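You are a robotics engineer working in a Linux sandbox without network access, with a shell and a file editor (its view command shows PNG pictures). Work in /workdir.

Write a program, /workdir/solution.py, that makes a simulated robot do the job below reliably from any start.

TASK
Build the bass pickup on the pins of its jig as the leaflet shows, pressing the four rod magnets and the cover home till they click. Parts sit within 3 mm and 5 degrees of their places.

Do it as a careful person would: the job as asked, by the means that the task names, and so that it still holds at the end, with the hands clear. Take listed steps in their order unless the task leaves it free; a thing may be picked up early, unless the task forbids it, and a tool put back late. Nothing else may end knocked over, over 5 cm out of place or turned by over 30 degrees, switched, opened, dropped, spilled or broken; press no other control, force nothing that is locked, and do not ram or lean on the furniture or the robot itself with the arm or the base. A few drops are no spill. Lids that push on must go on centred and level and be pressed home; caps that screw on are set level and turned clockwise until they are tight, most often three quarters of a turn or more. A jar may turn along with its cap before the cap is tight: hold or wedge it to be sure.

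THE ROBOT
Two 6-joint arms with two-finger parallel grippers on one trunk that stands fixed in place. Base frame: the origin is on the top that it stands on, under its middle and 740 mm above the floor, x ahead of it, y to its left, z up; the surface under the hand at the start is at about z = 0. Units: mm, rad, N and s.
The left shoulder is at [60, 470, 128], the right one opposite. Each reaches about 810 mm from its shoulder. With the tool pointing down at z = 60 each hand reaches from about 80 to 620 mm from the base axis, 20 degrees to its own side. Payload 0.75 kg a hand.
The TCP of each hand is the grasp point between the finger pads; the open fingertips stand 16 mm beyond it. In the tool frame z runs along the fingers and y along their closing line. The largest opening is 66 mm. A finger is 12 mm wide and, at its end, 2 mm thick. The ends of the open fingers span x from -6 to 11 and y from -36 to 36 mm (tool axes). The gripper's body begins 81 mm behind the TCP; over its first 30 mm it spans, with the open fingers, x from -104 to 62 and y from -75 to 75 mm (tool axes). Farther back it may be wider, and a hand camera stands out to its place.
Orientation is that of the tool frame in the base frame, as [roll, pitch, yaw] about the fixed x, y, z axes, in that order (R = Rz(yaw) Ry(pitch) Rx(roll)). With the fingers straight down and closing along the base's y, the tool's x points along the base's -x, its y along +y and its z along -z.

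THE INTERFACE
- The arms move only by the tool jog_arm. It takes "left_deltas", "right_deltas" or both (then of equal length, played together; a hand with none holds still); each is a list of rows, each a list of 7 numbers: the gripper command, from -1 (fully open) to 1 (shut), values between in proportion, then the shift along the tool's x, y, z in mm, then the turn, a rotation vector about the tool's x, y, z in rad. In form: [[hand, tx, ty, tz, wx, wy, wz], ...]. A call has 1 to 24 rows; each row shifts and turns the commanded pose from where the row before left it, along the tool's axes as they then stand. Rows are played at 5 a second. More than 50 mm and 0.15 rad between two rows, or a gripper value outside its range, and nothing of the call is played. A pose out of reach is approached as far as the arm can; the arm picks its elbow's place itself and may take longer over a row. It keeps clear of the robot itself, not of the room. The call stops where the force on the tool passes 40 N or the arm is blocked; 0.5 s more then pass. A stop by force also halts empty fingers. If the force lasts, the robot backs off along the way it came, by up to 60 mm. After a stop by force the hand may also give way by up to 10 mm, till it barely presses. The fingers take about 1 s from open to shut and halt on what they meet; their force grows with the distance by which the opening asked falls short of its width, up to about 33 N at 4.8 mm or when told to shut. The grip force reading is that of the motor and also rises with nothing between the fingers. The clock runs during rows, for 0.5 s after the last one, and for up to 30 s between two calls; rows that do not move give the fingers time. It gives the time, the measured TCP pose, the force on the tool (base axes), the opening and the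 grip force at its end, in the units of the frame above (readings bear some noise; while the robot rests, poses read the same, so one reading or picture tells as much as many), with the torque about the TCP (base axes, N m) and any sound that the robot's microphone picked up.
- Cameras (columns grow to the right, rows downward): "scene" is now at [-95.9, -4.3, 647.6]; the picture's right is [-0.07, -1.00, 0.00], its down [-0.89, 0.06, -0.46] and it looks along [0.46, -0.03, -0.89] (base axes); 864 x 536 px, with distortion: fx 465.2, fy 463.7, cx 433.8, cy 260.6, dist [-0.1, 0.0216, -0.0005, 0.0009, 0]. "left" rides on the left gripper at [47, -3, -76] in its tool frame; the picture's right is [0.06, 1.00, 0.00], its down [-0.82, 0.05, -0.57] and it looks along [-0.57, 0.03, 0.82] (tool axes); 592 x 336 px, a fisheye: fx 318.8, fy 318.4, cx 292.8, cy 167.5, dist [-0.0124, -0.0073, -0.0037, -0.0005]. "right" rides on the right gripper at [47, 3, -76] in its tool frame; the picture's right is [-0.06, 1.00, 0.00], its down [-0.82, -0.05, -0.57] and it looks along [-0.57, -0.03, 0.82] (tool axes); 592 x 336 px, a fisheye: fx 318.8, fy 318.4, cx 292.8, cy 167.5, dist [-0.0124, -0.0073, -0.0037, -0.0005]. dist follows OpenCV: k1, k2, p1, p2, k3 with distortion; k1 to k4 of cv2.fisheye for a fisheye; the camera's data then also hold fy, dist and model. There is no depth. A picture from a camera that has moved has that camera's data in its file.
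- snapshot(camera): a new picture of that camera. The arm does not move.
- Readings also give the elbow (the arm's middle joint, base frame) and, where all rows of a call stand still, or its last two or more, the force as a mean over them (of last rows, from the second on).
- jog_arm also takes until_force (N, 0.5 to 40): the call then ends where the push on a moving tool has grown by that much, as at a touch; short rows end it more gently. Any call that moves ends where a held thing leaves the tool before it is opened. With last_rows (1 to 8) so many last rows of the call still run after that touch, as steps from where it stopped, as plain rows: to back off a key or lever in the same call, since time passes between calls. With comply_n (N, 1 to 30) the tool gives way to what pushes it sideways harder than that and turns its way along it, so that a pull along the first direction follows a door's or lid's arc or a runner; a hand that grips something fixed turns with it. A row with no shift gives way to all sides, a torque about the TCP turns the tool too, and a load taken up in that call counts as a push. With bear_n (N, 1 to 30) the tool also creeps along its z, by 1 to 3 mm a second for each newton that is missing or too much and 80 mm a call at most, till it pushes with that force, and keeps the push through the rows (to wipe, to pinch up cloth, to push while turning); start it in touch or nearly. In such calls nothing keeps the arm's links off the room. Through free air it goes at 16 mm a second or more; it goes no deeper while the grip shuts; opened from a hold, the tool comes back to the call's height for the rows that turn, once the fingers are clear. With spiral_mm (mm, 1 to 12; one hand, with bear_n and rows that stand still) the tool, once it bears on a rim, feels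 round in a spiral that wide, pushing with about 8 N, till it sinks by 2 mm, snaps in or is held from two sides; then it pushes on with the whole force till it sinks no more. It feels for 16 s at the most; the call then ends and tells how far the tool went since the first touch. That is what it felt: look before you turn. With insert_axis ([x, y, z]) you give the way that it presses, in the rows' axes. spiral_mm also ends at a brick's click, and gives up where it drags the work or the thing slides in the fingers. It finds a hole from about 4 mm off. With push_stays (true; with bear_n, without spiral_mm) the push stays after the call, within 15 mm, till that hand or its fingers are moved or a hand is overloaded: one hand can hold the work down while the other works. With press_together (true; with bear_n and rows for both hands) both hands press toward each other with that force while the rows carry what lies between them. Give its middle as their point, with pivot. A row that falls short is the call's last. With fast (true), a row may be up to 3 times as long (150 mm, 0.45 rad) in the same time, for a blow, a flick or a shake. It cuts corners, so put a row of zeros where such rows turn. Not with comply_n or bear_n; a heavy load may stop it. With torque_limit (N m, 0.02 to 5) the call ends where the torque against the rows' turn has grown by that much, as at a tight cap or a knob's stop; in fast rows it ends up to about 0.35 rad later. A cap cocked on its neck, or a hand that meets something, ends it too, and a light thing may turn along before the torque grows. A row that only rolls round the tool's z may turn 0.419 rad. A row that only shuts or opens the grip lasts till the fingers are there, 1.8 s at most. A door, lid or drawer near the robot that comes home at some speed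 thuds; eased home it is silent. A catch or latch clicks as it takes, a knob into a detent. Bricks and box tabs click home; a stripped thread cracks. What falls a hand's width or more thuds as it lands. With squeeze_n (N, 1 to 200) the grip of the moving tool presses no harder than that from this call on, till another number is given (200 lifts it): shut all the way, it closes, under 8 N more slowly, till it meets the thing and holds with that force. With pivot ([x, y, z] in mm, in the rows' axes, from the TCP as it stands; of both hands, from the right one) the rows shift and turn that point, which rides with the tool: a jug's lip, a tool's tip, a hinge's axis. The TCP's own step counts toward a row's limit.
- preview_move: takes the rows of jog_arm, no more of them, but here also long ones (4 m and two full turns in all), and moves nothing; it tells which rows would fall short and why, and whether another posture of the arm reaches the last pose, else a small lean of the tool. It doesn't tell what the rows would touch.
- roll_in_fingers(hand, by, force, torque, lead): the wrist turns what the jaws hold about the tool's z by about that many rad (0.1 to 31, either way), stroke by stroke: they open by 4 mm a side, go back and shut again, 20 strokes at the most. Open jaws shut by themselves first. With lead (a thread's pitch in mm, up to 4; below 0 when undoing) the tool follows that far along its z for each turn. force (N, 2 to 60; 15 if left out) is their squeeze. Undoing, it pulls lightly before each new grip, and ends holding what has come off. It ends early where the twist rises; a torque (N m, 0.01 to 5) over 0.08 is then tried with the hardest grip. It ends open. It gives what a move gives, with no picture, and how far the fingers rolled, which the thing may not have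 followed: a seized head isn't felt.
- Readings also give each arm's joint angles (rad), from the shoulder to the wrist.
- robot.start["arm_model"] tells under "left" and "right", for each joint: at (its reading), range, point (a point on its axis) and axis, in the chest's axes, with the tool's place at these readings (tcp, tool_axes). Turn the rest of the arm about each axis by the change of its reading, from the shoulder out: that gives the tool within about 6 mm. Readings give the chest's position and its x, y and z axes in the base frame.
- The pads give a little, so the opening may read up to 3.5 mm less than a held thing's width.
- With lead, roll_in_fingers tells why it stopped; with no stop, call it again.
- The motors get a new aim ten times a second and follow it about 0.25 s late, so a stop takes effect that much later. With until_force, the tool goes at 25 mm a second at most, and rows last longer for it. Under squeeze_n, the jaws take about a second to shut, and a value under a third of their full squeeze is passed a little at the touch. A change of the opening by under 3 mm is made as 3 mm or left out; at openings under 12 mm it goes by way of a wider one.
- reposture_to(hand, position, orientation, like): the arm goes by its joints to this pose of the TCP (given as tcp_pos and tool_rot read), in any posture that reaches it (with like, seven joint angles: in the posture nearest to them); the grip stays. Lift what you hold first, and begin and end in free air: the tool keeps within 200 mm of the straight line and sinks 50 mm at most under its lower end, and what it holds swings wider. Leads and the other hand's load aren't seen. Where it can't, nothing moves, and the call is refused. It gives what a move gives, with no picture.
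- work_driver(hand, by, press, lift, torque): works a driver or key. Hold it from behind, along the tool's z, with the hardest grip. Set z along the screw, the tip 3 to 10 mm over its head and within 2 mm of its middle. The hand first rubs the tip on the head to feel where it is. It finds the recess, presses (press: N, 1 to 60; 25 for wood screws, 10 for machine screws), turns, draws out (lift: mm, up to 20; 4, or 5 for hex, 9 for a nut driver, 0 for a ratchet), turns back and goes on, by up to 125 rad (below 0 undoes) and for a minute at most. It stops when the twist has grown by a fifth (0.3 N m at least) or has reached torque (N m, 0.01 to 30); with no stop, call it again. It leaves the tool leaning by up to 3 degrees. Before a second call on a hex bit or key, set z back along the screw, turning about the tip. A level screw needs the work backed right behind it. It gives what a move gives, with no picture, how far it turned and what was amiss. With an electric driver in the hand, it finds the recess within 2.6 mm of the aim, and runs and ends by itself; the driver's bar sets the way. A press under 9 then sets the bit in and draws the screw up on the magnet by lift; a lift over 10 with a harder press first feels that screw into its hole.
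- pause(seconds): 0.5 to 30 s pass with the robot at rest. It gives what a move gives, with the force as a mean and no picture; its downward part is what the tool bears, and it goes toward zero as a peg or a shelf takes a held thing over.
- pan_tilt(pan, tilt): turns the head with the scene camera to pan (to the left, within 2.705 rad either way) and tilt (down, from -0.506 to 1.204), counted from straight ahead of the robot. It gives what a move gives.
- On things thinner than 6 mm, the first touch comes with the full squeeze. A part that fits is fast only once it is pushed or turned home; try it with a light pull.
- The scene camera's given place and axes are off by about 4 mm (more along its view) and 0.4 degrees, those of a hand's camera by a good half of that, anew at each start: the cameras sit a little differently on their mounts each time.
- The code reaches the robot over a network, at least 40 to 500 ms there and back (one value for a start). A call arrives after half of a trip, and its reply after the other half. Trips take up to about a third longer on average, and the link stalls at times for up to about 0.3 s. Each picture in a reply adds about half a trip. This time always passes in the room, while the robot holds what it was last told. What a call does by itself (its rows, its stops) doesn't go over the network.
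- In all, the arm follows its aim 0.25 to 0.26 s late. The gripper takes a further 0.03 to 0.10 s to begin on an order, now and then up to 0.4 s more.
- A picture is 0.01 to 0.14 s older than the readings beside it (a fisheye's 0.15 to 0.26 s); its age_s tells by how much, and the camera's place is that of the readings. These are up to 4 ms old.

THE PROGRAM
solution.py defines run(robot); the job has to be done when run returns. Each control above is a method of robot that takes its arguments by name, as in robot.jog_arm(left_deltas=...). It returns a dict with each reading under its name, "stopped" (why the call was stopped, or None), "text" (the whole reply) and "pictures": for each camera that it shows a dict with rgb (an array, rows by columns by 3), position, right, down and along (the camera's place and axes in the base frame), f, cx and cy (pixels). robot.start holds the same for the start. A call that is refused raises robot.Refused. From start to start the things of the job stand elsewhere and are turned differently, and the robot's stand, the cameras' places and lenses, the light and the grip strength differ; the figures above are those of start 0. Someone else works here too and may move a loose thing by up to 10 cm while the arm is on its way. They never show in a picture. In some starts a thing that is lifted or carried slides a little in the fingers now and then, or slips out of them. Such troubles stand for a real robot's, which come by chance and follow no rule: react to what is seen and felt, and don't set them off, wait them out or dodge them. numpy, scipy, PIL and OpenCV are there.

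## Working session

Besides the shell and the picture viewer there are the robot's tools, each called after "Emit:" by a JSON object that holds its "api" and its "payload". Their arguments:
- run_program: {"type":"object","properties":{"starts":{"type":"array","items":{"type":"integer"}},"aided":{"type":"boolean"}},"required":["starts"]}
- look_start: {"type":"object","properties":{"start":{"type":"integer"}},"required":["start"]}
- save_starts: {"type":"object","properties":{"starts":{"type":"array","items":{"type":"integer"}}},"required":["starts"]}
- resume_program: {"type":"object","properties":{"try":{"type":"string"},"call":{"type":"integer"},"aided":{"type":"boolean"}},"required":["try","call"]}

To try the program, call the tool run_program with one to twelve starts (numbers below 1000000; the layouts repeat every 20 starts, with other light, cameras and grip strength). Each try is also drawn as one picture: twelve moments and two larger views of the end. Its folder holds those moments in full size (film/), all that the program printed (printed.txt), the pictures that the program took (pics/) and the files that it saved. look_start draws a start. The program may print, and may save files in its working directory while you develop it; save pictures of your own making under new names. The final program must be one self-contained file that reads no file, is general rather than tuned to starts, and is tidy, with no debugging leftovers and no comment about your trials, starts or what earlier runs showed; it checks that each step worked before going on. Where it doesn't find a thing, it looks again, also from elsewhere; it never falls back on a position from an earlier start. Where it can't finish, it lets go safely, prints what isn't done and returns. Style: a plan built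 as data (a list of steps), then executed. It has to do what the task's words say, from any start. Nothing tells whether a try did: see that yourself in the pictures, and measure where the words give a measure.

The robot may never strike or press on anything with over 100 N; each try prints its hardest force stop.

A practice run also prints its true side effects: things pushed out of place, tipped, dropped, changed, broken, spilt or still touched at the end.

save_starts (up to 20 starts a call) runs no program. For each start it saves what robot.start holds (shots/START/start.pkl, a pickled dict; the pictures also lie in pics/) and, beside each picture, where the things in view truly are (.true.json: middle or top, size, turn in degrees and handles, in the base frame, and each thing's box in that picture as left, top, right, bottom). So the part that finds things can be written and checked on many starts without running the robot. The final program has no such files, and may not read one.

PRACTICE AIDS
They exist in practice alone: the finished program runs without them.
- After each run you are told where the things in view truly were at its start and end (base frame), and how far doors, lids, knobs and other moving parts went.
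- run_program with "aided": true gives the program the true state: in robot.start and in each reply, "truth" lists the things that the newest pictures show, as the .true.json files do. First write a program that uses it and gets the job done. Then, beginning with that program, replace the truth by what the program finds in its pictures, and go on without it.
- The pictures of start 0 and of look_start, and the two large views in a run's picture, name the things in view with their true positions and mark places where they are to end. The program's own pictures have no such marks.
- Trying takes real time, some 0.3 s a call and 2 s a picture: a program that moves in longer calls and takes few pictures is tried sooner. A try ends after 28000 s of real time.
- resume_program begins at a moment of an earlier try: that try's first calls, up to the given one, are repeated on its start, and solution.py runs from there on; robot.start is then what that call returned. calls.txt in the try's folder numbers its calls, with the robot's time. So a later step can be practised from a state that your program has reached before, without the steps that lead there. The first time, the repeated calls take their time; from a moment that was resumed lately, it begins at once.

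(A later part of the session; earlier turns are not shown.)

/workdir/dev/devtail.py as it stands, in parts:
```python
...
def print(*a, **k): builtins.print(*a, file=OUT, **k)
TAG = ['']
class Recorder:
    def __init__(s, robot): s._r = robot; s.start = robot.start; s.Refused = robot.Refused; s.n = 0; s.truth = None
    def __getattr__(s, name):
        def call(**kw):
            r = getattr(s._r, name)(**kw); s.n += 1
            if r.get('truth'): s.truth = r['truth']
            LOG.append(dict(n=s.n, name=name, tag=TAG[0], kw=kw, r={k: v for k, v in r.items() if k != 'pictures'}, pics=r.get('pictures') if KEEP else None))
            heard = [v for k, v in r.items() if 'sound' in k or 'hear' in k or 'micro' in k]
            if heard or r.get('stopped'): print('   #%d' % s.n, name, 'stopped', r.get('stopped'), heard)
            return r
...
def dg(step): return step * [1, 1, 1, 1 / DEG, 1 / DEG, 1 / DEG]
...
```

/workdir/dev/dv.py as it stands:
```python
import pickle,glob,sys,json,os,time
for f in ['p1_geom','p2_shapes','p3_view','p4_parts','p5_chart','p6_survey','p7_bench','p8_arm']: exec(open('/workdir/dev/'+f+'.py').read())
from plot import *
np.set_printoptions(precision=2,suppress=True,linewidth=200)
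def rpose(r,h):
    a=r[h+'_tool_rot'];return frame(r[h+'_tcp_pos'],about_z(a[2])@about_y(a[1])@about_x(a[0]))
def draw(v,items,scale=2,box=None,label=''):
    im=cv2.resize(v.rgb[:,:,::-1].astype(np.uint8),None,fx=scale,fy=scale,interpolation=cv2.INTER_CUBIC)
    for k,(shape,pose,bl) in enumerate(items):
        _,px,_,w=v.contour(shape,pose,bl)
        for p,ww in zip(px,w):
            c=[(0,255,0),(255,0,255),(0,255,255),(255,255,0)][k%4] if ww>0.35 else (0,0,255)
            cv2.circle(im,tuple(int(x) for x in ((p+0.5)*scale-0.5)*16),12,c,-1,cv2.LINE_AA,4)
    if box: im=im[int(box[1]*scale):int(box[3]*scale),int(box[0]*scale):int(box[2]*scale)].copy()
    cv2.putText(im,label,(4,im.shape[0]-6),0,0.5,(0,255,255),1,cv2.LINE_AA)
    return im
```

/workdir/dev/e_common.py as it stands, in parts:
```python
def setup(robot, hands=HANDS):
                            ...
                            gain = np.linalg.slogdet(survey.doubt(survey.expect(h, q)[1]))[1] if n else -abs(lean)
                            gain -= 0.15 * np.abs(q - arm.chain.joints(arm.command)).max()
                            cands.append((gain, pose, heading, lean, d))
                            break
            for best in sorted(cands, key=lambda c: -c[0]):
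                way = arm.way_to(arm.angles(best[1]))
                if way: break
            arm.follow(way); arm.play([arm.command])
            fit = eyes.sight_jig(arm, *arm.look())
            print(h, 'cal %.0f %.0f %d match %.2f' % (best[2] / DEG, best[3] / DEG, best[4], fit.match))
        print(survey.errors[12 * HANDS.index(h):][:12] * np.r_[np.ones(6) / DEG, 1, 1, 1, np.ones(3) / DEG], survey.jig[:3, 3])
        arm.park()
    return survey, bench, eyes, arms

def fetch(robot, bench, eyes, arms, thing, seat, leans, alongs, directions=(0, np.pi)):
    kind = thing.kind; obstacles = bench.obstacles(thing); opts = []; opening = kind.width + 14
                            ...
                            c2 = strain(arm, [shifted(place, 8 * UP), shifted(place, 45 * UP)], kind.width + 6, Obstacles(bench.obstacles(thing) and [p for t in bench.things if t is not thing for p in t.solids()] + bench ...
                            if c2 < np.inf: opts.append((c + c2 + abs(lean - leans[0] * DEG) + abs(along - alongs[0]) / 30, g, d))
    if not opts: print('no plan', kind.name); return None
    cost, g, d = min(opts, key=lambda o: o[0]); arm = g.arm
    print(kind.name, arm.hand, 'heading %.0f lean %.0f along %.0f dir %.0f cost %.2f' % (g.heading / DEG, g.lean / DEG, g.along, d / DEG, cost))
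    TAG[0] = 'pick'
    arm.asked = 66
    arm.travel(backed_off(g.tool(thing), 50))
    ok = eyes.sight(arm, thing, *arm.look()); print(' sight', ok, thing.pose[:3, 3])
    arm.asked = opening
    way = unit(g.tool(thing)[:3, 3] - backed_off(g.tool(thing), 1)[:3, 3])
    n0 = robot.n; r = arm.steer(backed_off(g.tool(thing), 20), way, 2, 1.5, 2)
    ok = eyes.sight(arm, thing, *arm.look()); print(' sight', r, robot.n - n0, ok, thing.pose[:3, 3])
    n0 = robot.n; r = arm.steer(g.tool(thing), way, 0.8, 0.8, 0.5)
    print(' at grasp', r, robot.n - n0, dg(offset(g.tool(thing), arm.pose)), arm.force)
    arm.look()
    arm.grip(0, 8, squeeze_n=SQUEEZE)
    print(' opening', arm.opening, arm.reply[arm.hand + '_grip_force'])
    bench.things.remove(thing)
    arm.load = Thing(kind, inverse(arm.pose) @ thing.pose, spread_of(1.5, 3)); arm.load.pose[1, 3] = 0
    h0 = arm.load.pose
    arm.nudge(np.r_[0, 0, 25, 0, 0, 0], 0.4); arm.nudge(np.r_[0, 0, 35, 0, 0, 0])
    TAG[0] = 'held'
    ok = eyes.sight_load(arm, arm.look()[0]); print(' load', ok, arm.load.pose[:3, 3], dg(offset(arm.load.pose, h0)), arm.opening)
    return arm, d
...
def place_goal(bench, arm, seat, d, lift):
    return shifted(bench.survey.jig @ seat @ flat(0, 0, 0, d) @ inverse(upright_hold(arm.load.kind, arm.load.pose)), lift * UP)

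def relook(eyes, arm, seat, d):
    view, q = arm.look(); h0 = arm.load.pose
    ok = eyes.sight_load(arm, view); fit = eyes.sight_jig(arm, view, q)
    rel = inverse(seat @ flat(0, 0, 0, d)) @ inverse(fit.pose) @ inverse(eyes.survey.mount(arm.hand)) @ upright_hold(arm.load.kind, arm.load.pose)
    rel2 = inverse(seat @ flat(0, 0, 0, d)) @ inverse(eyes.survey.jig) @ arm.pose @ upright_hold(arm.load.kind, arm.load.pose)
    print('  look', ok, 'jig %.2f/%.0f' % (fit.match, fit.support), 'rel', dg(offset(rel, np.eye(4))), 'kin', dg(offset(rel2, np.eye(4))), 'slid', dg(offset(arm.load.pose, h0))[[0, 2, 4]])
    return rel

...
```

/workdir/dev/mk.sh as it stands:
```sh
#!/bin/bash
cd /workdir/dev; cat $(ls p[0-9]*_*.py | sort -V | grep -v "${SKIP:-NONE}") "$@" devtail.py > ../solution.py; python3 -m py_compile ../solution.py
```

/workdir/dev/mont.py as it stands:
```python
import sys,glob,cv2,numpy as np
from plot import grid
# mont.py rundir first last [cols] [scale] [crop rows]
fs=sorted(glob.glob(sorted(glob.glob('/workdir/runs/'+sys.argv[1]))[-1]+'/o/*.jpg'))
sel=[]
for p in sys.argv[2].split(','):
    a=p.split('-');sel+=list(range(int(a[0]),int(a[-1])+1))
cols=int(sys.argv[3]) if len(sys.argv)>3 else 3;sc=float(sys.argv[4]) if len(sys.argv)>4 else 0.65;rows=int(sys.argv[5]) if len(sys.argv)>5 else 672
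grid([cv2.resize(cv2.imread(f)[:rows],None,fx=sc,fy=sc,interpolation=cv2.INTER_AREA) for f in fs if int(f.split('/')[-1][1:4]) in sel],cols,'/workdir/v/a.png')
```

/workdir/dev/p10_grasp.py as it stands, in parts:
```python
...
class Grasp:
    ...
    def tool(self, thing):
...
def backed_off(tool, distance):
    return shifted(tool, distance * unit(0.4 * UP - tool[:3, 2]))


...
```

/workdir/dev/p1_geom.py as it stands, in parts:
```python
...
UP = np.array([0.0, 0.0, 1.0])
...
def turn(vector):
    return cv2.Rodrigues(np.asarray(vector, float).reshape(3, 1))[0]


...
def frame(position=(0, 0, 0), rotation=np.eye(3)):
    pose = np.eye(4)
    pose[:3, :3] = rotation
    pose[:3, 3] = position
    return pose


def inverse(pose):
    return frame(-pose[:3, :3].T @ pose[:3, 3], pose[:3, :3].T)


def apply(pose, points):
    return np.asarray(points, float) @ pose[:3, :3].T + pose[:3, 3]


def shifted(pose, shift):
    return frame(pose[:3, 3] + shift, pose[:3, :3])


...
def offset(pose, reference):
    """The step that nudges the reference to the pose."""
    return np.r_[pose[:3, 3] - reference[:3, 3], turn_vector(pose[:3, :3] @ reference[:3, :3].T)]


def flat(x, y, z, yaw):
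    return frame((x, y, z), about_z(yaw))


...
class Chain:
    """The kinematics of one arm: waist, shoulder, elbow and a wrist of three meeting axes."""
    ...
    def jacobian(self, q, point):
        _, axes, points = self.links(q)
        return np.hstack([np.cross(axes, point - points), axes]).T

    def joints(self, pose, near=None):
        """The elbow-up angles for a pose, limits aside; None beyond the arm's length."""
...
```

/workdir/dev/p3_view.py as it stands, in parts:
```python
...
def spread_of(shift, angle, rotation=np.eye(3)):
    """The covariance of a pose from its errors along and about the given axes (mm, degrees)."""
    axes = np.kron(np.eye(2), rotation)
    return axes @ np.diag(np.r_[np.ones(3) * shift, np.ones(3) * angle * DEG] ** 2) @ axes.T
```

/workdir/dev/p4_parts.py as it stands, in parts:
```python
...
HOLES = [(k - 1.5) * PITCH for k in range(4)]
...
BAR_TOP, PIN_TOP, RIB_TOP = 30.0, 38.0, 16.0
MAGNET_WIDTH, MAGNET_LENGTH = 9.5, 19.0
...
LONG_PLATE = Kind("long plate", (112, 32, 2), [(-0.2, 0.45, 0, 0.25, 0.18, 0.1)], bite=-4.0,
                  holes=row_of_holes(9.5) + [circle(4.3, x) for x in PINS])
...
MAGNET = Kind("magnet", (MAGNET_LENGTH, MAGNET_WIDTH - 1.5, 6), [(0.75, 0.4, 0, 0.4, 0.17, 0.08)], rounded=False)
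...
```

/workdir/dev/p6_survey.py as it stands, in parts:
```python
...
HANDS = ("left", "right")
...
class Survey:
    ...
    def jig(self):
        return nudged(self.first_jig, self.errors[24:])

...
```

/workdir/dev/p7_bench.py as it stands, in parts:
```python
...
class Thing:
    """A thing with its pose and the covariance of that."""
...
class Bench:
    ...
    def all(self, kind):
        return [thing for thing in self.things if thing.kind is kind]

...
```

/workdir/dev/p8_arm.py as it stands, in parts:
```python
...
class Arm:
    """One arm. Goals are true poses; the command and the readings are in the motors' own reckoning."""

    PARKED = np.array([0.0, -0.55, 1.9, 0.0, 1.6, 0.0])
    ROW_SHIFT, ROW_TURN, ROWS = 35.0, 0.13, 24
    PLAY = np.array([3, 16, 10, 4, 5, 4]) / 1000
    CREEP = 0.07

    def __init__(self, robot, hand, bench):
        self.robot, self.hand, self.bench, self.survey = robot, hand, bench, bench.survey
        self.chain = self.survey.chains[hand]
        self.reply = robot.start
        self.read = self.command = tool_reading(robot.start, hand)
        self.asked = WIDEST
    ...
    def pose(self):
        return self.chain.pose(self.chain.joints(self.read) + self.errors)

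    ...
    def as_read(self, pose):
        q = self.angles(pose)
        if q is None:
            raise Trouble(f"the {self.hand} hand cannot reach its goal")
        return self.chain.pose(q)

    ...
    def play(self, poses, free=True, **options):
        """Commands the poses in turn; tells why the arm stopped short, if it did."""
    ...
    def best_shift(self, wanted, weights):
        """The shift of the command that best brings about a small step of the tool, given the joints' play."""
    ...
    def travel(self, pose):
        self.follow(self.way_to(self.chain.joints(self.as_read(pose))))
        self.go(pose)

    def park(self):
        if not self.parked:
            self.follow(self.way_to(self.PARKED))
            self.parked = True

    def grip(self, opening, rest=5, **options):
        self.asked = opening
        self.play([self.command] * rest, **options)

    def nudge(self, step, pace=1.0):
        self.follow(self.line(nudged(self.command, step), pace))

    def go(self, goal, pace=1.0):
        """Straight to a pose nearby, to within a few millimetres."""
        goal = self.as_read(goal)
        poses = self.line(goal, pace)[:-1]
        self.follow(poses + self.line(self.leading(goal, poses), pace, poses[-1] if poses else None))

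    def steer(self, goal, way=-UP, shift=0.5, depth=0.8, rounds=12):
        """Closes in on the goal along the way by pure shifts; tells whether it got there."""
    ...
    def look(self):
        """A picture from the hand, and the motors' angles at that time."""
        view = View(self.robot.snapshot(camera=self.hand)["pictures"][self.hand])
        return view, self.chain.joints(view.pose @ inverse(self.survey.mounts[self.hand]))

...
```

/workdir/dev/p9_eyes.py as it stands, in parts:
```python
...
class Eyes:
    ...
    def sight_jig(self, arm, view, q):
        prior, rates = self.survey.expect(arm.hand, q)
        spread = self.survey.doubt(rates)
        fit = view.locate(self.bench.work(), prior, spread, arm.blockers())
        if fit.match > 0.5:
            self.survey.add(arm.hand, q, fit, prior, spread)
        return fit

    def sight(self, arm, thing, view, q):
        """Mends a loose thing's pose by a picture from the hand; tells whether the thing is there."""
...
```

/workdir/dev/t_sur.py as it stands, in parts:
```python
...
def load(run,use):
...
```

```bash
cd /workdir/dev; sed -i 's/PLAY = np.array(\[3, 16, 10, 4, 5, 4\])/PLAY = np.array([3, 14, 9, 3, 4.5, 3.5])/' p8_arm.py; python3 - <<'E'
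s=open('e_common.py').read()
a=s.index("    n0 = robot.n; r = arm.steer(backed_off");b=s.index("    arm.look()\n")
s=s[:a]+'''    arm.go(backed_off(g.tool(thing), 20))
    ok = eyes.sight(arm, thing, *arm.look()); print(' sight', ok, thing.pose[:3, 3])
    n0 = robot.n; r = arm.steer(g.tool(thing), way, 0.6, 0.5, 6)
    print(' at grasp', r, robot.n - n0, dg(offset(arm.pose, g.tool(thing))), arm.force)
'''+s[b:]
s=s.replace("    arm.look()\n","    eyes.sight(arm, thing, *arm.look())\n")
s=s.replace("    arm.nudge(np.r_[0, 0, 25, 0, 0, 0], 0.4); arm.nudge(np.r_[0, 0, 35, 0, 0, 0])","    arm.go(shifted(arm.pose, 50 * UP), 0.5)")
s=s.replace("        arm.park()\n    return survey","        arm.park()\n    eyes.scene_shift[:2] = (survey.jig - survey.first_jig)[:2, 3]\n    for t in bench.things: t.pose = shifted(t.pose, eyes.scene_shift)\n    return survey")
s+='''
def seat_plate(robot, bench, eyes, arm, kind=LONG_PLATE, z=BAR_TOP, touch=10):
    seat = flat(0, 0, z, 0)
    arm, d = fetch(robot, bench, eyes, arm, bench.all(kind)[0], seat, [0, 10, -10, 20, -20, 30, -30], [0])
    TAG[0] = 'seat'
    goal = lambda lift: place_goal(bench, arm, seat, d, lift)
    arm.travel(goal(touch + 30)); relook(eyes, arm, seat, d)
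    arm.go(goal(touch + 12)); relook(eyes, arm, seat, d)
    n0 = robot.n; r = arm.steer(goal(touch + 2), shift=0.35); print(' steer', r, robot.n - n0); relook(eyes, arm, seat, d)
    for i in range(8):
        e = offset(arm.as_read(goal(0)), arm.read)
        arm.play([shifted(arm.command, arm.best_shift(np.r_[e[:2], -2.5, 0, 0, 0], np.diag([1, 1, 0.5, 15, 15, 15])))] * 2, free=e[2] < -3)
        print('  ', i, dg(offset(arm.pose, goal(0))), arm.force)
        if e[2] > -0.8: break
    relook(eyes, arm, seat, d)
    arm.grip(kind.width + 10, 6); arm.load = None; arm.go(shifted(arm.pose, 50 * UP))
    TAG[0] = 'check'
    t = Thing(kind, bench.survey.jig @ seat, spread_of(2, 2)); view, q = arm.look(); eyes.sight_jig(arm, view, q)
    print(' placed', eyes.sight(arm, t, view, q), dg(offset(inverse(bench.survey.jig) @ t.pose, seat)))
    bench.built.append(Thing(kind, seat))
    return arm
'''
open('e_common.py','w').write(s)
E
cat > e_mag.py <<'E'
def run(robot):
    survey, bench, eyes, arms = setup(robot)
    seat_plate(robot, bench, eyes, [arms['left']]).park()
    holes = sorted(HOLES, key=lambda x: -apply(survey.jig, [x, 0, 0])[1])
    d = 0 if survey.jig[1, 0] < 0 else np.pi
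    for k, m in enumerate(list(bench.all(MAGNET))):
        seat = flat(holes[0], 0, BAR_TOP + MAGNET_LENGTH / 2, 0)
        got = fetch(robot, bench, eyes, [arms['right']], m, seat, [-40, -45, -35, -50], [-4], [d])
        if not got: continue
        holes.pop(0); arm = got[0]
        TAG[0] = 'seat'
        goal = lambda lift: place_goal(bench, arm, seat, d, lift)
        arm.travel(goal(40)); relook(eyes, arm, seat, d)
        arm.go(goal(14)); relook(eyes, arm, seat, d)
        n0 = robot.n; r = arm.steer(goal(4), shift=0.35); print(' steer', r, robot.n - n0); relook(eyes, arm, seat, d)
        arm.grip(0, 3, squeeze_n=200)
        if k % 2 == 0:
            for i in range(12):
                e = offset(arm.as_read(goal(0)), arm.read)
                if i < 3: arm.play([shifted(arm.command, arm.best_shift(np.r_[e[:2], -1.5, 0, 0, 0], np.diag([1, 1, 0.5, 15, 15, 15])))] * 3, free=False)
                else: arm.play([shifted(arm.command, -3 * UP)] * 3, free=False)
                print('  ', i, dg(offset(arm.pose, goal(0))), arm.force)
                if any(k not in robot.keys for k in arm.reply): print(arm.reply['text'][:300])
        else:
            arm.play([arm.command] * 3, free=False, bear_n=20, spiral_mm=3, insert_axis=(arm.read[:3, :3].T @ -UP).tolist())
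            print('  spiral', dg(offset(arm.pose, goal(0))), arm.force, {k: v for k, v in arm.reply.items() if k not in robot.keys})
            arm.command = arm.read
        relook(eyes, arm, seat, d)
        arm.grip(22, 6, free=False); arm.load = None; arm.go(backed_off(arm.pose, 45))
        TAG[0] = 'check'
        t = Thing(MAGNET, survey.jig @ seat, spread_of(2, 4)); view, q = arm.look(); eyes.sight_jig(arm, view, q)
        print(' placed', eyes.sight(arm, t, view, q), dg(offset(inverse(survey.jig) @ t.pose, seat)))
        bench.built.append(Thing(MAGNET, seat))
    arms['right'].park()
E
python3 - <<'E'
s=open('/workdir/dev/devtail.py').read()
s=s.replace("s.truth = None\n","s.truth = None; s.keys = set(robot.start) | {'stopped', 'left_mean force', 'right_mean force'} | {h + \" joints allow a turn about the tool's z of\" for h in HANDS}\n")
s=s.replace("heard = [v for k, v in r.items() if 'sound' in k or 'hear' in k or 'micro' in k]","heard = {k: v for k, v in r.items() if k not in s.keys} if name != 'preview_move' else None")
open('/workdir/dev/devtail.py','w').write(s)
E
./mk.sh e_common.py e_mag.py
```

```text
(no output)
```

Emit:
{"api": "run_program", "payload": {"starts": [118], "aided": true}}

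```text
start 118: the program ran to its end; ended at 253 s after 190 calls; force stops 0; side effects: none; picture: runs/019_start118/film.png
truly, at the start (base frame, mm): long bobbin plate middle [231.0, 178.0, 17.0], turned -77.0 degrees; copper coil middle [392.0, -301.0, 6.0], turned 19.0 degrees; short bobbin plate middle [309.0, 195.0, 17.0], turned -77.0 degrees; rod magnet middle [167.0, -288.0, 5.0], turned 17.0 degrees; rod magnet middle [379.0, -204.0, 5.0], turned 147.0 degrees; rod magnet middle [442.0, -249.0, 5.0], turned -87.0 degrees; rod magnet middle [210.0, -76.0, 5.0], turned 118.0 degrees; oval pickup cover middle [254.0, -360.0, 8.0], turned -4.0 degrees; ribbed parts board middle [270.0, 186.0, 8.0], turned -77.0 degrees; magnet rack middle [250.0, -240.0, 7.0], turned -90.0 degrees; leaflet middle [592.0, -9.0, 133.0], turned -89.0 degrees
truly, at the end (base frame, mm): long bobbin plate middle [320.0, -20.0, 31.0], turned 90.0 degrees; copper coil middle [392.0, -301.0, 6.0], turned 19.0 degrees; short bobbin plate middle [310.0, 195.0, 17.0], turned -77.0 degrees; rod magnet middle [167.0, -288.0, 5.0], turned 17.0 degrees; rod magnet middle [312.0, 1.0, 37.0], turned -37.0 degrees; rod magnet middle [323.0, -6.0, 42.0], turned -104.0 degrees; rod magnet middle [210.0, -76.0, 5.0], turned 118.0 degrees; oval pickup cover middle [254.0, -360.0, 8.0], turned -4.0 degrees; magnet rack middle [250.0, -240.0, 7.0], turned -90.0 degrees; ribbed parts board middle [270.0, 186.0, 8.0], turned -77.0 degrees; leaflet middle [592.0, -9.0, 133.0], turned -89.0 degrees
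EXC Trouble('the right arm did not arrive: there is no free way')
```

```bash
cd /workdir/runs; cat 019_start118/out.txt | cut -c1-220 | tail -n +11
```

```text
   #34 snapshot stopped None {'taken': ''}
right cal 60 0 70 match 0.94
   #38 snapshot stopped None {'taken': ''}
right cal 150 -35 70 match 0.76
   #42 snapshot stopped None {'taken': ''}
right cal 210 42 70 match 0.93
   #51 snapshot stopped None {'taken': ''}
right cal 300 -15 70 match 0.92
[-1.94 -0.19 -0.03  1.52  3.63  0.51  1.91  1.1  -1.81 -0.15  0.05  0.01] [318.88 -23.4    0.04]
long plate left heading 283 lean 0 along 0 dir 0 cost 0.32
   #57 snapshot stopped None {'taken': ''}
 sight True [232.01 175.49  15.9 ]
   #59 snapshot stopped None {'taken': ''}
 sight True [231.95 175.52  16.26]
 at grasp True 5 [ 0.11 -0.33  0.24  0.75  0.14  0.17] [-0.2  1.4  2.7]
   #65 snapshot stopped None {'taken': ''}
 opening 30.9 18.0
   #68 snapshot stopped None {'taken': ''}
 load True [ 4.2   0.03 11.65] [ 0.33  0.03 -0.25 -0.52 -0.28  0.06] 30.9
   #72 snapshot stopped None {'taken': ''}
  look True jig 0.98/43 rel [ 1.64  0.4  39.39 -0.12  0.22  0.16] kin [ 1.31  0.18 39.42 -0.22  0.27  0.14] slid [-0.1  -0.18  0.31]
   #74 snapshot stopped None {'taken': ''}
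  look True jig 0.97/43 rel [-0.58 -0.02 21.94 -0.28  0.29 -0.14] kin [-0.63 -0.11 22.3  -0.36  0.3  -0.1 ] slid [ 0.07 -0.17  0.08]
 steer True 8
   #83 snapshot stopped None {'taken': ''}
  look True jig 0.94/48 rel [ 0.56  0.04 10.45  0.31 -0.1  -0.2 ] kin [-0.17 -0.18 10.62  0.24 -0.06 -0.23] slid [-0.12  0.14 -0.09]
   0 [-0.25  0.12  8.13  0.01  0.24 -0.22] [ 3.3 -5.8  3.7]
   1 [ 0.05 -0.78  7.25 -0.22  0.13 -0.21] [ 0.9 -2.4  3.7]
   2 [ 0.15 -1.08  6.25 -0.22  0.13 -0.21] [ 1.3 -2.6  3.4]
   3 [-0.24  0.03  2.65 -0.22  0.13 -0.19] [ 3.5 -5.8  3.6]
   4 [-0.13  0.03  0.96 -0.27  0.13 -0.19] [ 4.  -7.8  8.6]
   5 [-0.13  0.03  0.87 -0.39  0.13 -0.18] [ 3.9 -7.8 13.5]
   6 [-0.13 -0.07  0.88 -0.51  0.02 -0.18] [ 3.3 -6.7 14. ]
   7 [ 0.17 -0.46  0.69 -0.68 -0.09 -0.12] [ 3.4 -7.6 15.7]
   #92 snapshot stopped None {'taken': ''}
  look True jig 0.93/56 rel [-0.16 -0.08  0.39 -0.31 -0.56 -0.12] kin [-0.46 -0.25  0.54 -0.4  -0.53 -0.1 ] slid [-0.16  0.22 -1.22]
   #95 snapshot stopped None {'taken': ''}
 placed True [-0.32  0.02  0.29  0.09 -0.76 -0.24]
magnet right heading 240 lean -40 along -4 dir 180 cost 1.23
   #101 snapshot stopped None {'taken': ''}
 sight True [ 373.48 -209.47    4.9 ]
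   #103 snapshot stopped None {'taken': ''}
 sight False [ 373.48 -209.47    4.9 ]
 at grasp False 6 [ 0.4   0.68  1.97  0.53 -0.58 -0.11] [12.1 13.3  2. ]
   #110 snapshot stopped None {'taken': ''}
 opening 8.2 22.4
   #113 snapshot stopped None {'taken': ''}
 load True [ 2.39  1.12 15.2 ] [-0.58  1.12 -0.32  0.17  1.04  0.25] 8.2
   #118 snapshot stopped None {'taken': ''}
  look True jig 0.79/63 rel [-0.16 -0.12 40.21  0.2   0.86  0.08] kin [-0.04  1.35 40.94  0.25  0.94  0.09] slid [-0.18  0.04  0.85]
   #120 snapshot stopped None {'taken': ''}
  look True jig 0.77/93 rel [-0.32 -1.16 13.34 -0.24  0.09  0.12] kin [ 0.07  0.09 13.94 -0.19  0.11  0.12] slid [ 0.19 -0.02  0.14]
 steer False 12
   #133 snapshot stopped None {'taken': ''}
  look True jig 0.84/109 rel [-0.51 -2.51  4.75 -0.26  0.43  0.07] kin [-0.48 -1.2   5.2  -0.23  0.47  0.1 ] slid [-0.12 -0.11  0.07]
   0 [-1.19  0.32  5.07  0.63  0.06  0.03] [0.5  2.19 5.41]
   1 [-0.56  0.15  4.93  0.74 -0.22  0.24] [-0.45  1.37  5.13]
   2 [-0.52  0.19  4.91  0.87 -0.15  0.2 ] [-2.5  -1.41  7.73]
   3 [-0.24  0.48  5.04  1.15 -0.28  0.17] [-2.87 -2.5   8.67]
   4 [ 0.78  0.96  4.82  1.5  -0.37  0.24] [-2.92 -2.23 10.29]
   5 [ 1.1   1.86  4.68  1.85 -0.46  0.19] [-3.25 -4.36 13.2 ]
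   6 [ 1.68  2.62  4.53  2.35 -0.75  0.2 ] [-2.46 -2.65 14.21]
   7 [ 2.12  3.51  4.19  2.69 -0.76  0.06] [-2.8  -4.65 15.99]
   8 [ 2.43  3.98  4.04  2.97 -0.88  0.14] [-3.4  -5.13 16.79]
   9 [ 2.56  4.39  3.89  3.27 -1.05  0.05] [-3.93 -4.19 17.92]
   10 [ 3.07  5.15  3.11  3.48 -1.14  0.06] [-5.28 -6.44 19.45]
   11 [ 3.39  5.73  2.45  3.71 -1.26  0.08] [-5.76 -6.66 20.47]
   #147 snapshot stopped None {'taken': ''}
  look True jig 0.77/92 rel [-6.71  1.96  3.09  1.3   3.7   0.09] kin [-6.56  3.22  3.62  1.32  3.65  0.08] slid [ 0.47  0.07 -0.07]
   #150 snapshot stopped None {'taken': ''}
 placed False [ 0.03 -0.06 -0.    0.   -0.    0.02]
magnet right heading 0 lean -40 along -4 dir 180 cost 1.60
   #155 snapshot stopped None {'taken': ''}
 sight True [ 437.94 -255.25    4.39]
   #157 snapshot stopped None {'taken': ''}
 sight True [ 438.04 -255.45    4.38]
 at grasp False 6 [-0.36  0.89  2.88 -0.   -0.03  0.31] [9.4 4.8 2.5]
   #164 snapshot stopped None {'taken': ''}
 opening 8.2 20.3
   #167 snapshot stopped None {'taken': ''}
 load True [ 2.03  0.9  17.95] [-0.55  0.9  -0.31  0.02 -0.42  0.03] 8.2
   #171 snapshot stopped None {'taken': ''}
  look True jig 0.77/107 rel [ 0.97 -1.12 38.02 -1.09 -2.05 -0.2 ] kin [ 1.32  0.29 38.14 -1.09 -2.06 -0.14] slid [ 0.41 -0.09 -1.65]
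   #173 snapshot stopped None {'taken': ''}
  look True jig 0.66/128 rel [ 0.26 -1.02 13.91  0.83  1.37 -0.08] kin [ 0.69  0.04 14.65  0.87  1.34 -0.03] slid [-0.27 -0.15  1.71]
 steer True 6
   #180 snapshot stopped None {'taken': ''}
  look True jig 0.64/133 rel [-0.43 -0.87  4.03  0.51 -0.93 -0.25] kin [-0.21  0.47  4.25  0.55 -1.01 -0.25] slid [ 0.39 -0.06 -1.33]
   #182 jog_arm stopped None {'the right tool went since the first touch': [1.3, -1.7, -4.5]}
  spiral [ 5.2   3.54 -3.56  2.12 -1.39 -0.55] [-0.34  0.12 10.99] {'the right tool went since the first touch': [1.3, -1.7, -4.5]}
   #183 snapshot stopped None {'taken': ''}
  look True jig 0.65/140 rel [-6.58  3.89 -2.26  1.09  1.25 -0.49] kin [-6.29  5.37 -1.59  1.11  1.26 -0.55] slid [ 2.48  1.09 -0.89]
   #186 snapshot stopped None {'taken': ''}
 placed True [ 3.16 -2.77  2.59  0.27  2.19  0.02]
magnet right heading 292 lean -40 along -4 dir 180 cost 1.08
Traceback (most recent call last):
  File "solution.py", line 1253, in run
    try: _run(robot)
         ~~~~^^^^^^^
  File "solution.py", line 1186, in run
    got = fetch(robot, bench, eyes, [arms['right']], m, seat, [-40, -45, -35, -50], [-4], [d])
  File "solution.py", line 1118, in fetch
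    arm.travel(backed_off(g.tool(thing), 50))
    ~~~~~~~~~~^^^^^^^^^^^^^^^^^^^^^^^^^^^^^^^
  File "solution.py", line 909, in travel
    self.follow(self.way_to(self.chain.joints(self.as_read(pose))))
    ~~~~~~~~~~~^^^^^^^^^^^^^^^^^^^^^^^^^^^^^^^^^^^^^^^^^^^^^^^^^^^^
  File "solution.py", line 906, in follow
    raise Trouble(f"the {self.hand} arm did not arrive: {reason}")
<run_path>.Trouble: the right arm did not arrive: there is no free way
```

```bash
cd /workdir/dev; sed -i "s/'stopped', 'left_mean force'/'stopped', 'taken', 'left_mean force'/" devtail.py; ls ../runs/019_start118/o | tr '\n' ' '; python3 mont.py '019*' 18-26 3 0.65 560
```

```text
o001_cal.jpg o002_cal.jpg o003_cal.jpg o004_cal.jpg o005_cal.jpg o006_cal.jpg o007_cal.jpg o008_cal.jpg o009_pick.jpg o010_pick.jpg o011_pick.jpg o012_held.jpg o013_seat.jpg o014_seat.jpg o015_seat.jpg o016_seat.jpg o017_check.jpg o018_pick.jpg o019_pick.jpg o020_pick.jpg o021_held.jpg o022_seat.jpg o023_seat.jpg o024_seat.jpg o025_seat.jpg o026_check.jpg o027_pick.jpg o028_pick.jpg o029_pick.jpg o030_held.jpg o031_seat.jpg o032_seat.jpg o033_seat.jpg o034_seat.jpg o035_check.jpg 
```

View /workdir/v/a.png

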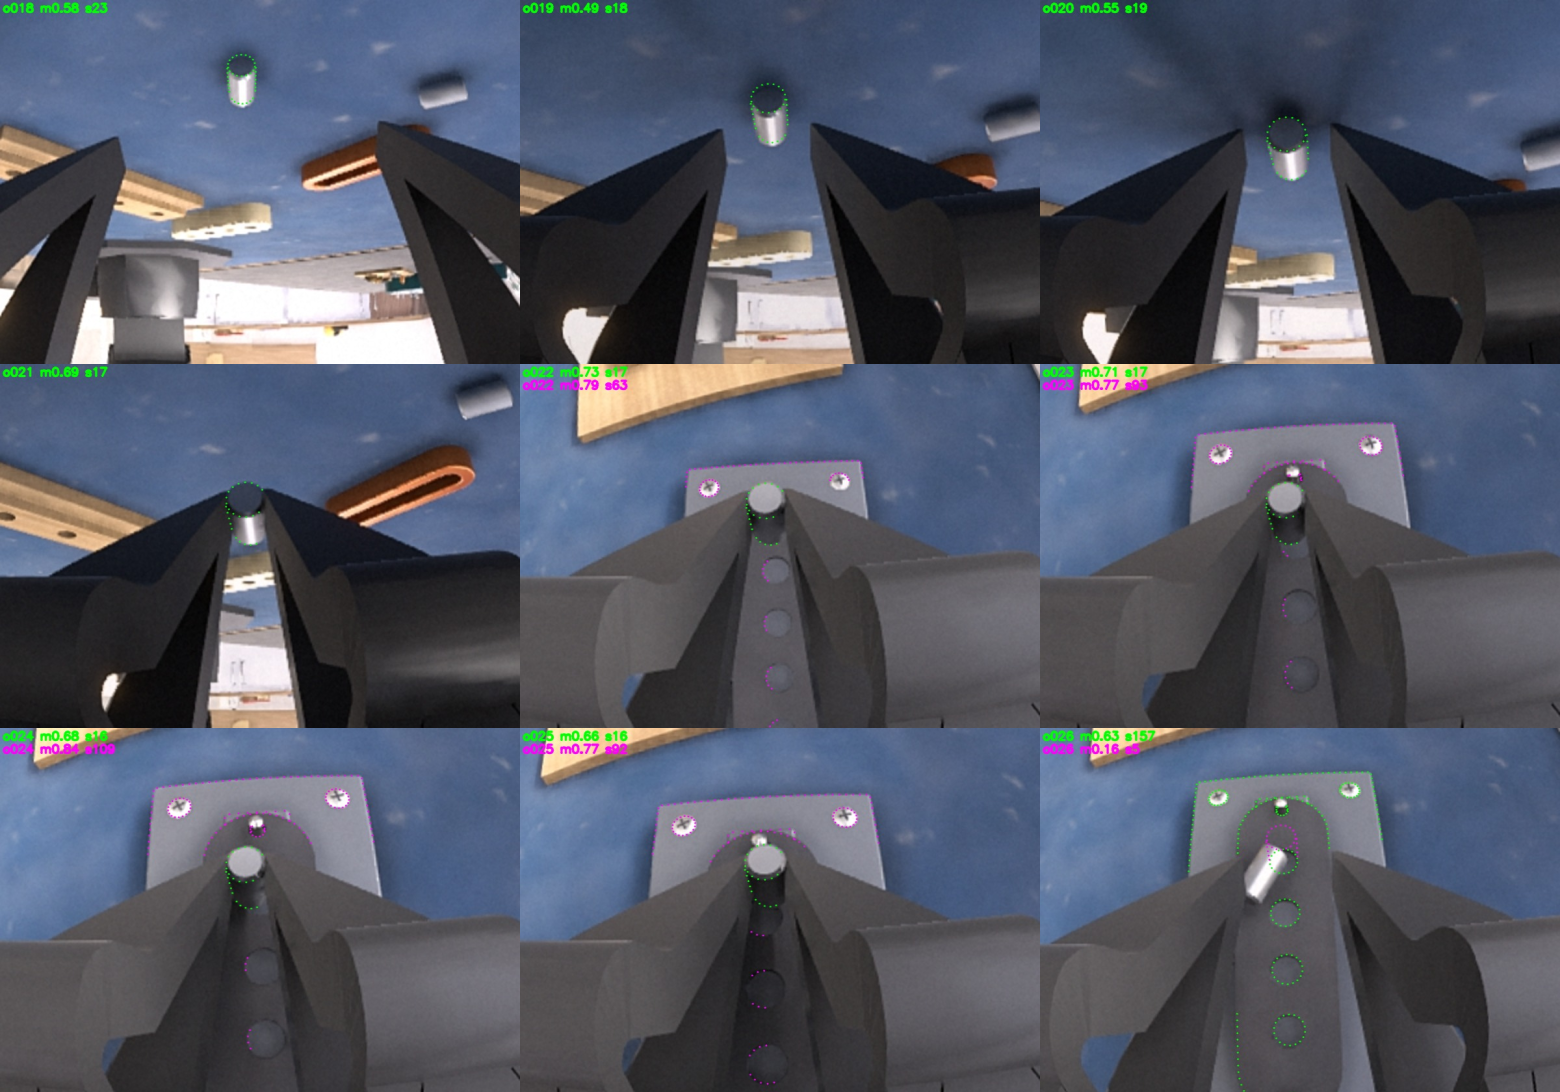

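```bash
cd /workdir/dev; python3 - <<'E'
import pickle
L=pickle.load(open('/workdir/runs/019_start118/log.pkl','rb'))['log']
print(L[132]['r']['truth'][0])
for e in L:
    if e['n']>=110 and e['r'].get('truth') and (e['name']=='snapshot' or 125<e['n']<150):
        print(e['n'],e['name'],[({k:v for k,v in t.items() if k not in('name','box','size')}) for t in e['r']['truth'] if 'rod' in t['name'] and t['middle'][2]>8])
E
```

```text
{'name': 'long bobbin plate', 'centre': [320.0, -20.0, 31.0], 'size': [112.0, 32.0, 2.0], 'yaw': 90.0, 'tilt': 0, 'foot_top_z': [30.0, 32.0]}Traceback (most recent call last):
  File "<stdin>", line 6, in <module>
KeyError: 'middle'
```

```bash
cd /workdir/dev; cat > tru.py <<'E'
import pickle,sys,glob
L=pickle.load(open(sorted(glob.glob('/workdir/runs/'+sys.argv[1]))[-1]+'/log.pkl','rb'))['log']
a,b=int(sys.argv[3]),int(sys.argv[4]);last=None
for e in L:
    if a<=e['n']<=b and e['r'].get('truth'):
        s=[(t['centre'],t['yaw'],t['tilt'],t['foot_top_z']) for t in e['r']['truth'] if sys.argv[2] in t['name'] and t['centre'][2]>8]
        if s!=last: print(e['n'],e['name'],s)
        last=s
E
python3 tru.py '019*' rod 110 190
```

```text
110 snapshot []
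112 jog_arm [([376.0, -205.0, 46.0], 142.0, 91, [41.0, 52.0])]
115 jog_arm [([321.0, 10.0, 96.0], -100.0, 1, [86.0, 105.0])]
116 jog_arm [([321.0, 10.0, 85.0], -100.0, 0, [75.0, 94.0])]
117 jog_arm [([320.0, 10.0, 78.0], -100.0, 1, [68.0, 87.0])]
118 snapshot [([320.0, 9.0, 77.0], -100.0, 1, [68.0, 87.0])]
119 jog_arm [([319.0, 10.0, 51.0], -100.0, 2, [41.0, 60.0])]
121 jog_arm [([318.0, 9.0, 44.0], -100.0, 2, [34.0, 53.0])]
122 jog_arm [([318.0, 9.0, 42.0], -100.0, 3, [32.0, 52.0])]
123 jog_arm [([319.0, 10.0, 42.0], -100.0, 2, [32.0, 52.0])]
124 jog_arm [([319.0, 10.0, 42.0], -100.0, 3, [32.0, 52.0])]
127 jog_arm [([319.0, 9.0, 42.0], -100.0, 3, [32.0, 52.0])]
129 jog_arm [([318.0, 9.0, 42.0], -100.0, 4, [32.0, 52.0])]
132 jog_arm [([318.0, 10.0, 42.0], -100.0, 2, [32.0, 52.0])]
135 jog_arm [([318.0, 10.0, 42.0], -100.0, 1, [32.0, 52.0])]
138 jog_arm [([319.0, 10.0, 42.0], -100.0, 1, [32.0, 51.0])]
139 jog_arm [([319.0, 11.0, 42.0], -100.0, 0, [32.0, 51.0])]
140 jog_arm [([320.0, 12.0, 42.0], -101.0, 0, [32.0, 51.0])]
141 jog_arm [([321.0, 13.0, 42.0], -101.0, 0, [32.0, 51.0])]
142 jog_arm [([321.0, 13.0, 42.0], -101.0, 1, [32.0, 51.0])]
143 jog_arm [([321.0, 14.0, 42.0], -102.0, 1, [32.0, 51.0])]
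145 jog_arm [([322.0, 15.0, 42.0], -102.0, 1, [32.0, 51.0])]
148 jog_arm [([322.0, 15.0, 42.0], -102.0, 0, [32.0, 51.0])]
149 jog_arm [([313.0, 1.0, 37.0], -31.0, 90, [31.0, 43.0])]
166 jog_arm [([313.0, 1.0, 37.0], -31.0, 90, [31.0, 43.0]), ([437.0, -251.0, 42.0], -83.0, 89, [36.0, 48.0])]
169 jog_arm [([313.0, 1.0, 37.0], -31.0, 90, [31.0, 43.0]), ([317.0, -11.0, 89.0], -104.0, 1, [79.0, 98.0])]
170 jog_arm [([313.0, 1.0, 37.0], -31.0, 90, [31.0, 43.0]), ([319.0, -12.0, 79.0], -105.0, 1, [70.0, 89.0])]
172 jog_arm [([313.0, 1.0, 37.0], -31.0, 90, [31.0, 43.0]), ([319.0, -12.0, 56.0], -105.0, 1, [46.0, 65.0])]
174 jog_arm [([313.0, 1.0, 37.0], -31.0, 90, [31.0, 43.0]), ([319.0, -11.0, 50.0], -105.0, 1, [40.0, 60.0])]
175 jog_arm [([313.0, 1.0, 37.0], -31.0, 90, [31.0, 43.0]), ([321.0, -11.0, 47.0], -105.0, 1, [37.0, 56.0])]
176 jog_arm [([313.0, 1.0, 37.0], -31.0, 90, [31.0, 43.0]), ([319.0, -10.0, 46.0], -105.0, 1, [37.0, 56.0])]
177 jog_arm [([313.0, 1.0, 37.0], -31.0, 90, [31.0, 43.0]), ([319.0, -10.0, 46.0], -105.0, 1, [36.0, 55.0])]
178 jog_arm [([313.0, 1.0, 37.0], -31.0, 90, [31.0, 43.0]), ([319.0, -10.0, 45.0], -105.0, 1, [36.0, 55.0])]
179 jog_arm [([313.0, 1.0, 37.0], -31.0, 90, [31.0, 43.0]), ([320.0, -11.0, 45.0], -105.0, 0, [36.0, 55.0])]
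181 jog_arm [([313.0, 1.0, 37.0], -31.0, 90, [31.0, 43.0]), ([320.0, -10.0, 46.0], -105.0, 0, [36.0, 55.0])]
182 jog_arm [([313.0, 2.0, 37.0], -35.0, 90, [31.0, 43.0]), ([324.0, -6.0, 42.0], -105.0, 1, [32.0, 52.0])]
184 jog_arm [([312.0, 2.0, 37.0], -36.0, 90, [31.0, 43.0]), ([323.0, -6.0, 42.0], -105.0, 0, [32.0, 51.0])]
185 jog_arm [([312.0, 1.0, 37.0], -37.0, 90, [31.0, 43.0]), ([323.0, -6.0, 42.0], -104.0, 0, [32.0, 51.0])]
```

```bash
cd /workdir/dev; cat > trq.py <<'E'
# trq.py run hand first last : joint command minus read, and torque per call
exec(open('dv.py').read())
D=pickle.load(open(sorted(glob.glob('/workdir/runs/'+sys.argv[1]))[-1]+'/log.pkl','rb'));L=D['log'];st=D['start'];h=sys.argv[2]
a,b=int(sys.argv[3]),int(sys.argv[4])
ch=Chain(st['arm_model'][h],np.array(st['chest position']))
cmd=rpose(st,h);ref=None
f=lambda v,p=1:' '.join('%5.*f'%(p,x) for x in v)
for e in L:
    r=e['r']
    if e['name']=='jog_arm' and h+'_deltas' in e['kw']:
        for w in e['kw'][h+'_deltas']: cmd=cmd@frame(w[1:4],turn(w[4:7]))
    if a<=e['n']<=b and h+'_tcp_pos' in r:
        rd=rpose(r,h);q=ch.joints(rd)
        if ref is None: ref=q;cmd=rd;print(q)
        qc=ch.joints(cmd)
        J=ch.jacobian(q,rd[:3,3]);F=np.array(r.get(h+'_mean force',r[h+'_ft_force']));tau=J.T@np.r_[F/1000,0,0,0]
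        print(e['n'],'q',f((q-ref)[:5]*1000,0),'| c-q',f((qc-q)[:5]*1000,0),'| t',f(tau[:5]),'| F',f(F),'| T',f(r[h+'_wrist_torque'],2))
E
python3 trq.py '019*' right 121 149;python3 trq.py '019*' left 84 93
```

```text
[0.92 0.41 1.86 1.27 0.45 1.4 ]
121 q     0     0     0     0     0 | c-q     0     0     0     0     0 | t  -0.2  -1.1   0.2  -0.0   0.2 | F  -1.4  -3.4   2.7 | T  0.02  0.11  0.20
122 q    -0     3     2     7    -3 | c-q     2     3    -7    -5     1 | t   0.3  -0.7   2.3  -0.4   0.9 | F  -5.2  -8.5   2.8 | T -0.02  0.16  0.21
123 q     0     5    -0    10    -2 | c-q    -1     4    -5    -3     1 | t   0.4  -1.6   1.1  -0.2   0.8 | F  -4.3  -6.5   4.2 | T  0.00  0.05  0.12
124 q     1     5    -0     9    -4 | c-q    -2    -4    -5   -17     6 | t   0.9  -1.3   0.5  -0.0   0.7 | F  -3.6  -3.1   3.1 | T  0.09  0.05 -0.02
125 q     1     5    -3    -4    -3 | c-q    -2   -10    -3   -18     7 | t   0.9  -0.9   0.1   0.0   0.5 | F  -2.5  -1.2   2.1 | T  0.11 -0.05 -0.18
126 q     3     4    -7   -26    -4 | c-q    -2   -14    -2   -10     9 | t   0.2  -0.6  -0.0   0.0   0.2 | F  -1.0  -1.1   1.4 | T  0.11  0.01 -0.11
127 q     2     4    -8   -39    -1 | c-q     2   -19    -4   -14     7 | t   0.8   0.1   0.0   0.0   0.3 | F  -1.2   1.1  -0.2 | T  0.13 -0.14 -0.22
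128 q     2     3   -10   -52     1 | c-q     0   -19    -5    -8     8 | t   0.3   1.2   1.0  -0.2   0.1 | F  -0.8  -0.1  -2.2 | T  0.10 -0.18 -0.27
129 q     2     3   -10   -52     1 | c-q    -1   -19    -8   -13    10 | t   0.4   1.2   0.8  -0.1   0.1 | F  -0.6   0.5  -2.3 | T  0.06 -0.18 -0.21
130 q     2     2   -10   -56     0 | c-q     2   -17    -6    -4     7 | t   0.2   0.1  -0.3   0.1  -0.1 | F   0.4   1.4  -0.4 | T -0.02 -0.04 -0.01
131 q     2     2   -11   -57     2 | c-q     3   -20    -6    -9     6 | t  -0.2   1.1   0.7  -0.1  -0.1 | F   0.4   0.0  -2.2 | T  0.00 -0.03 -0.12
132 q     2     4    10    50    -8 | c-q     2    -2     8    -9    -1 | t  -0.4  -2.5  -2.8   0.5  -0.3 | F   2.6   3.2   4.2 | T  0.09  0.16  0.22
134 q     3     3    11    49   -10 | c-q     1    -1     8    -7     1 | t  -0.7  -2.9  -3.1   0.5  -0.4 | F   3.0   2.9   4.9 | T  0.18  0.22  0.21
135 q     3     3    14    62   -11 | c-q    -4     3     3   -17     6 | t   0.3  -3.0  -2.6   0.5   0.1 | F   0.5   2.2   5.4 | T  0.09  0.00  0.04
136 q     1     4    14    67   -10 | c-q    -5     6     6   -10     5 | t   0.6  -2.8  -2.1   0.4   0.3 | F  -0.5   1.4   5.1 | T  0.00 -0.03  0.01
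137 q     0     4    15    73    -9 | c-q    -5     9     6    -8     3 | t   0.8  -3.8  -1.8   0.4   0.6 | F  -2.5  -1.4   7.7 | T  0.06 -0.04 -0.03
138 q    -0     5    17    88    -9 | c-q    -5    15     6    -6     2 | t   0.7  -4.3  -1.8   0.4   0.7 | F  -2.9  -2.5   8.7 | T  0.06 -0.02  0.05
139 q    -2     8    16   104    -6 | c-q    -3    18     8    -5    -2 | t   0.8  -5.1  -2.4   0.5   0.8 | F  -2.9  -2.2  10.3 | T  0.12 -0.04 -0.02
140 q    -2    11    16   121    -7 | c-q    -3    22     9    -7    -4 | t   0.4  -6.5  -2.8   0.5   0.9 | F  -3.2  -4.4  13.2 | T  0.11  0.10  0.12
141 q    -3    13    18   149    -7 | c-q    -3    27     8   -18    -4 | t   0.5  -7.2  -3.8   0.7   0.9 | F  -2.5  -2.6  14.2 | T  0.18  0.07  0.08
142 q    -3    16    18   167    -8 | c-q    -3    30     9   -19    -5 | t   0.1  -8.0  -3.8   0.7   1.0 | F  -2.8  -4.7  16.0 | T  0.21  0.14  0.23
143 q    -3    19    18   181    -6 | c-q    -2    35    10   -17    -8 | t   0.3  -8.4  -3.8   0.7   1.1 | F  -3.4  -5.1  16.8 | T  0.19  0.18  0.21
144 q    -3    20    21   200    -8 | c-q    -3    41     8   -19    -8 | t   0.8  -9.0  -4.4   0.8   1.3 | F  -3.9  -4.2  17.9 | T  0.25  0.14  0.13
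145 q    -3    24    19   213    -7 | c-q    -3    44    10   -15    -9 | t   0.8  -9.6  -4.0   0.7   1.6 | F  -5.3  -6.4  19.4 | T  0.29  0.17  0.17
146 q    -3    27    19   227    -7 | c-q    -3    48    11   -13   -10 | t   1.0 -10.1  -4.2   0.8   1.7 | F  -5.8  -6.7  20.5 | T  0.26  0.15  0.18
148 q    -5    37    21   251   -14 | c-q    -1    38     9   -37    -2 | t   0.0  -8.6  -5.5   1.0   0.9 | F  -0.4  -0.5  16.3 | T  0.30  0.23  0.15
149 q   -47   -83    98   128    19 | c-q    -5   -34     2   -19    14 | t  -0.6   1.4  -1.7   0.3  -0.9 | F   5.7   7.6  -3.9 | T -0.05 -0.16 -0.20
[ 1.08  0.78  0.95 -0.02  1.41  2.63]
84 q     0     0     0     0     0 | c-q     0     0     0     0     0 | t  -0.1  -2.6  -2.8  -0.0  -1.3 | F   3.3  -5.8   3.7 | T  0.30  0.08 -0.02
85 q     0     1     1     0    -7 | c-q    -3     2     6    -0    -3 | t   0.2  -2.2  -1.7   0.1  -0.5 | F   0.9  -2.4   3.7 | T  0.23  0.08 -0.03
86 q     0     3     1     0    -8 | c-q    -3    -2    14    -0    -8 | t   0.1  -2.1  -1.7   0.0  -0.6 | F   1.3  -2.6   3.4 | T  0.23  0.04  0.00
87 q     0     1    17     0   -22 | c-q    -4    -3     6    -0     2 | t  -0.2  -2.5  -2.8  -0.1  -1.4 | F   3.5  -5.8   3.6 | T  0.19  0.03  0.09
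88 q    -0     2    21     1   -28 | c-q    -4    -1     9    -1    -3 | t   0.1  -5.5  -4.8  -0.0  -1.8 | F   4.0  -7.8   8.6 | T  0.23  0.16 -0.01
89 q    -1     0    24     2   -32 | c-q    -2     4    12    -2    -9 | t   0.2  -8.2  -6.2   0.0  -1.8 | F   3.9  -7.8  13.5 | T  0.21  0.19  0.02
90 q    -0    -2    28     1   -36 | c-q    -3     9    12    -1   -11 | t   0.2  -8.3  -6.1   0.0  -1.5 | F   3.3  -6.7  14.0 | T  0.22  0.14 -0.01
91 q    -0    -3    30     1   -41 | c-q    -3    12    11    -1   -10 | t   0.4  -9.4  -6.8   0.1  -1.7 | F   3.4  -7.6  15.7 | T  0.23  0.13  0.01
93 q    -1    -3    31     3   -42 | c-q    -2    13    11    -4   -10 | t   0.1   0.4   0.5   0.1   0.2 | F  -0.8   0.9  -0.5 | T -0.04 -0.10 -0.01
```

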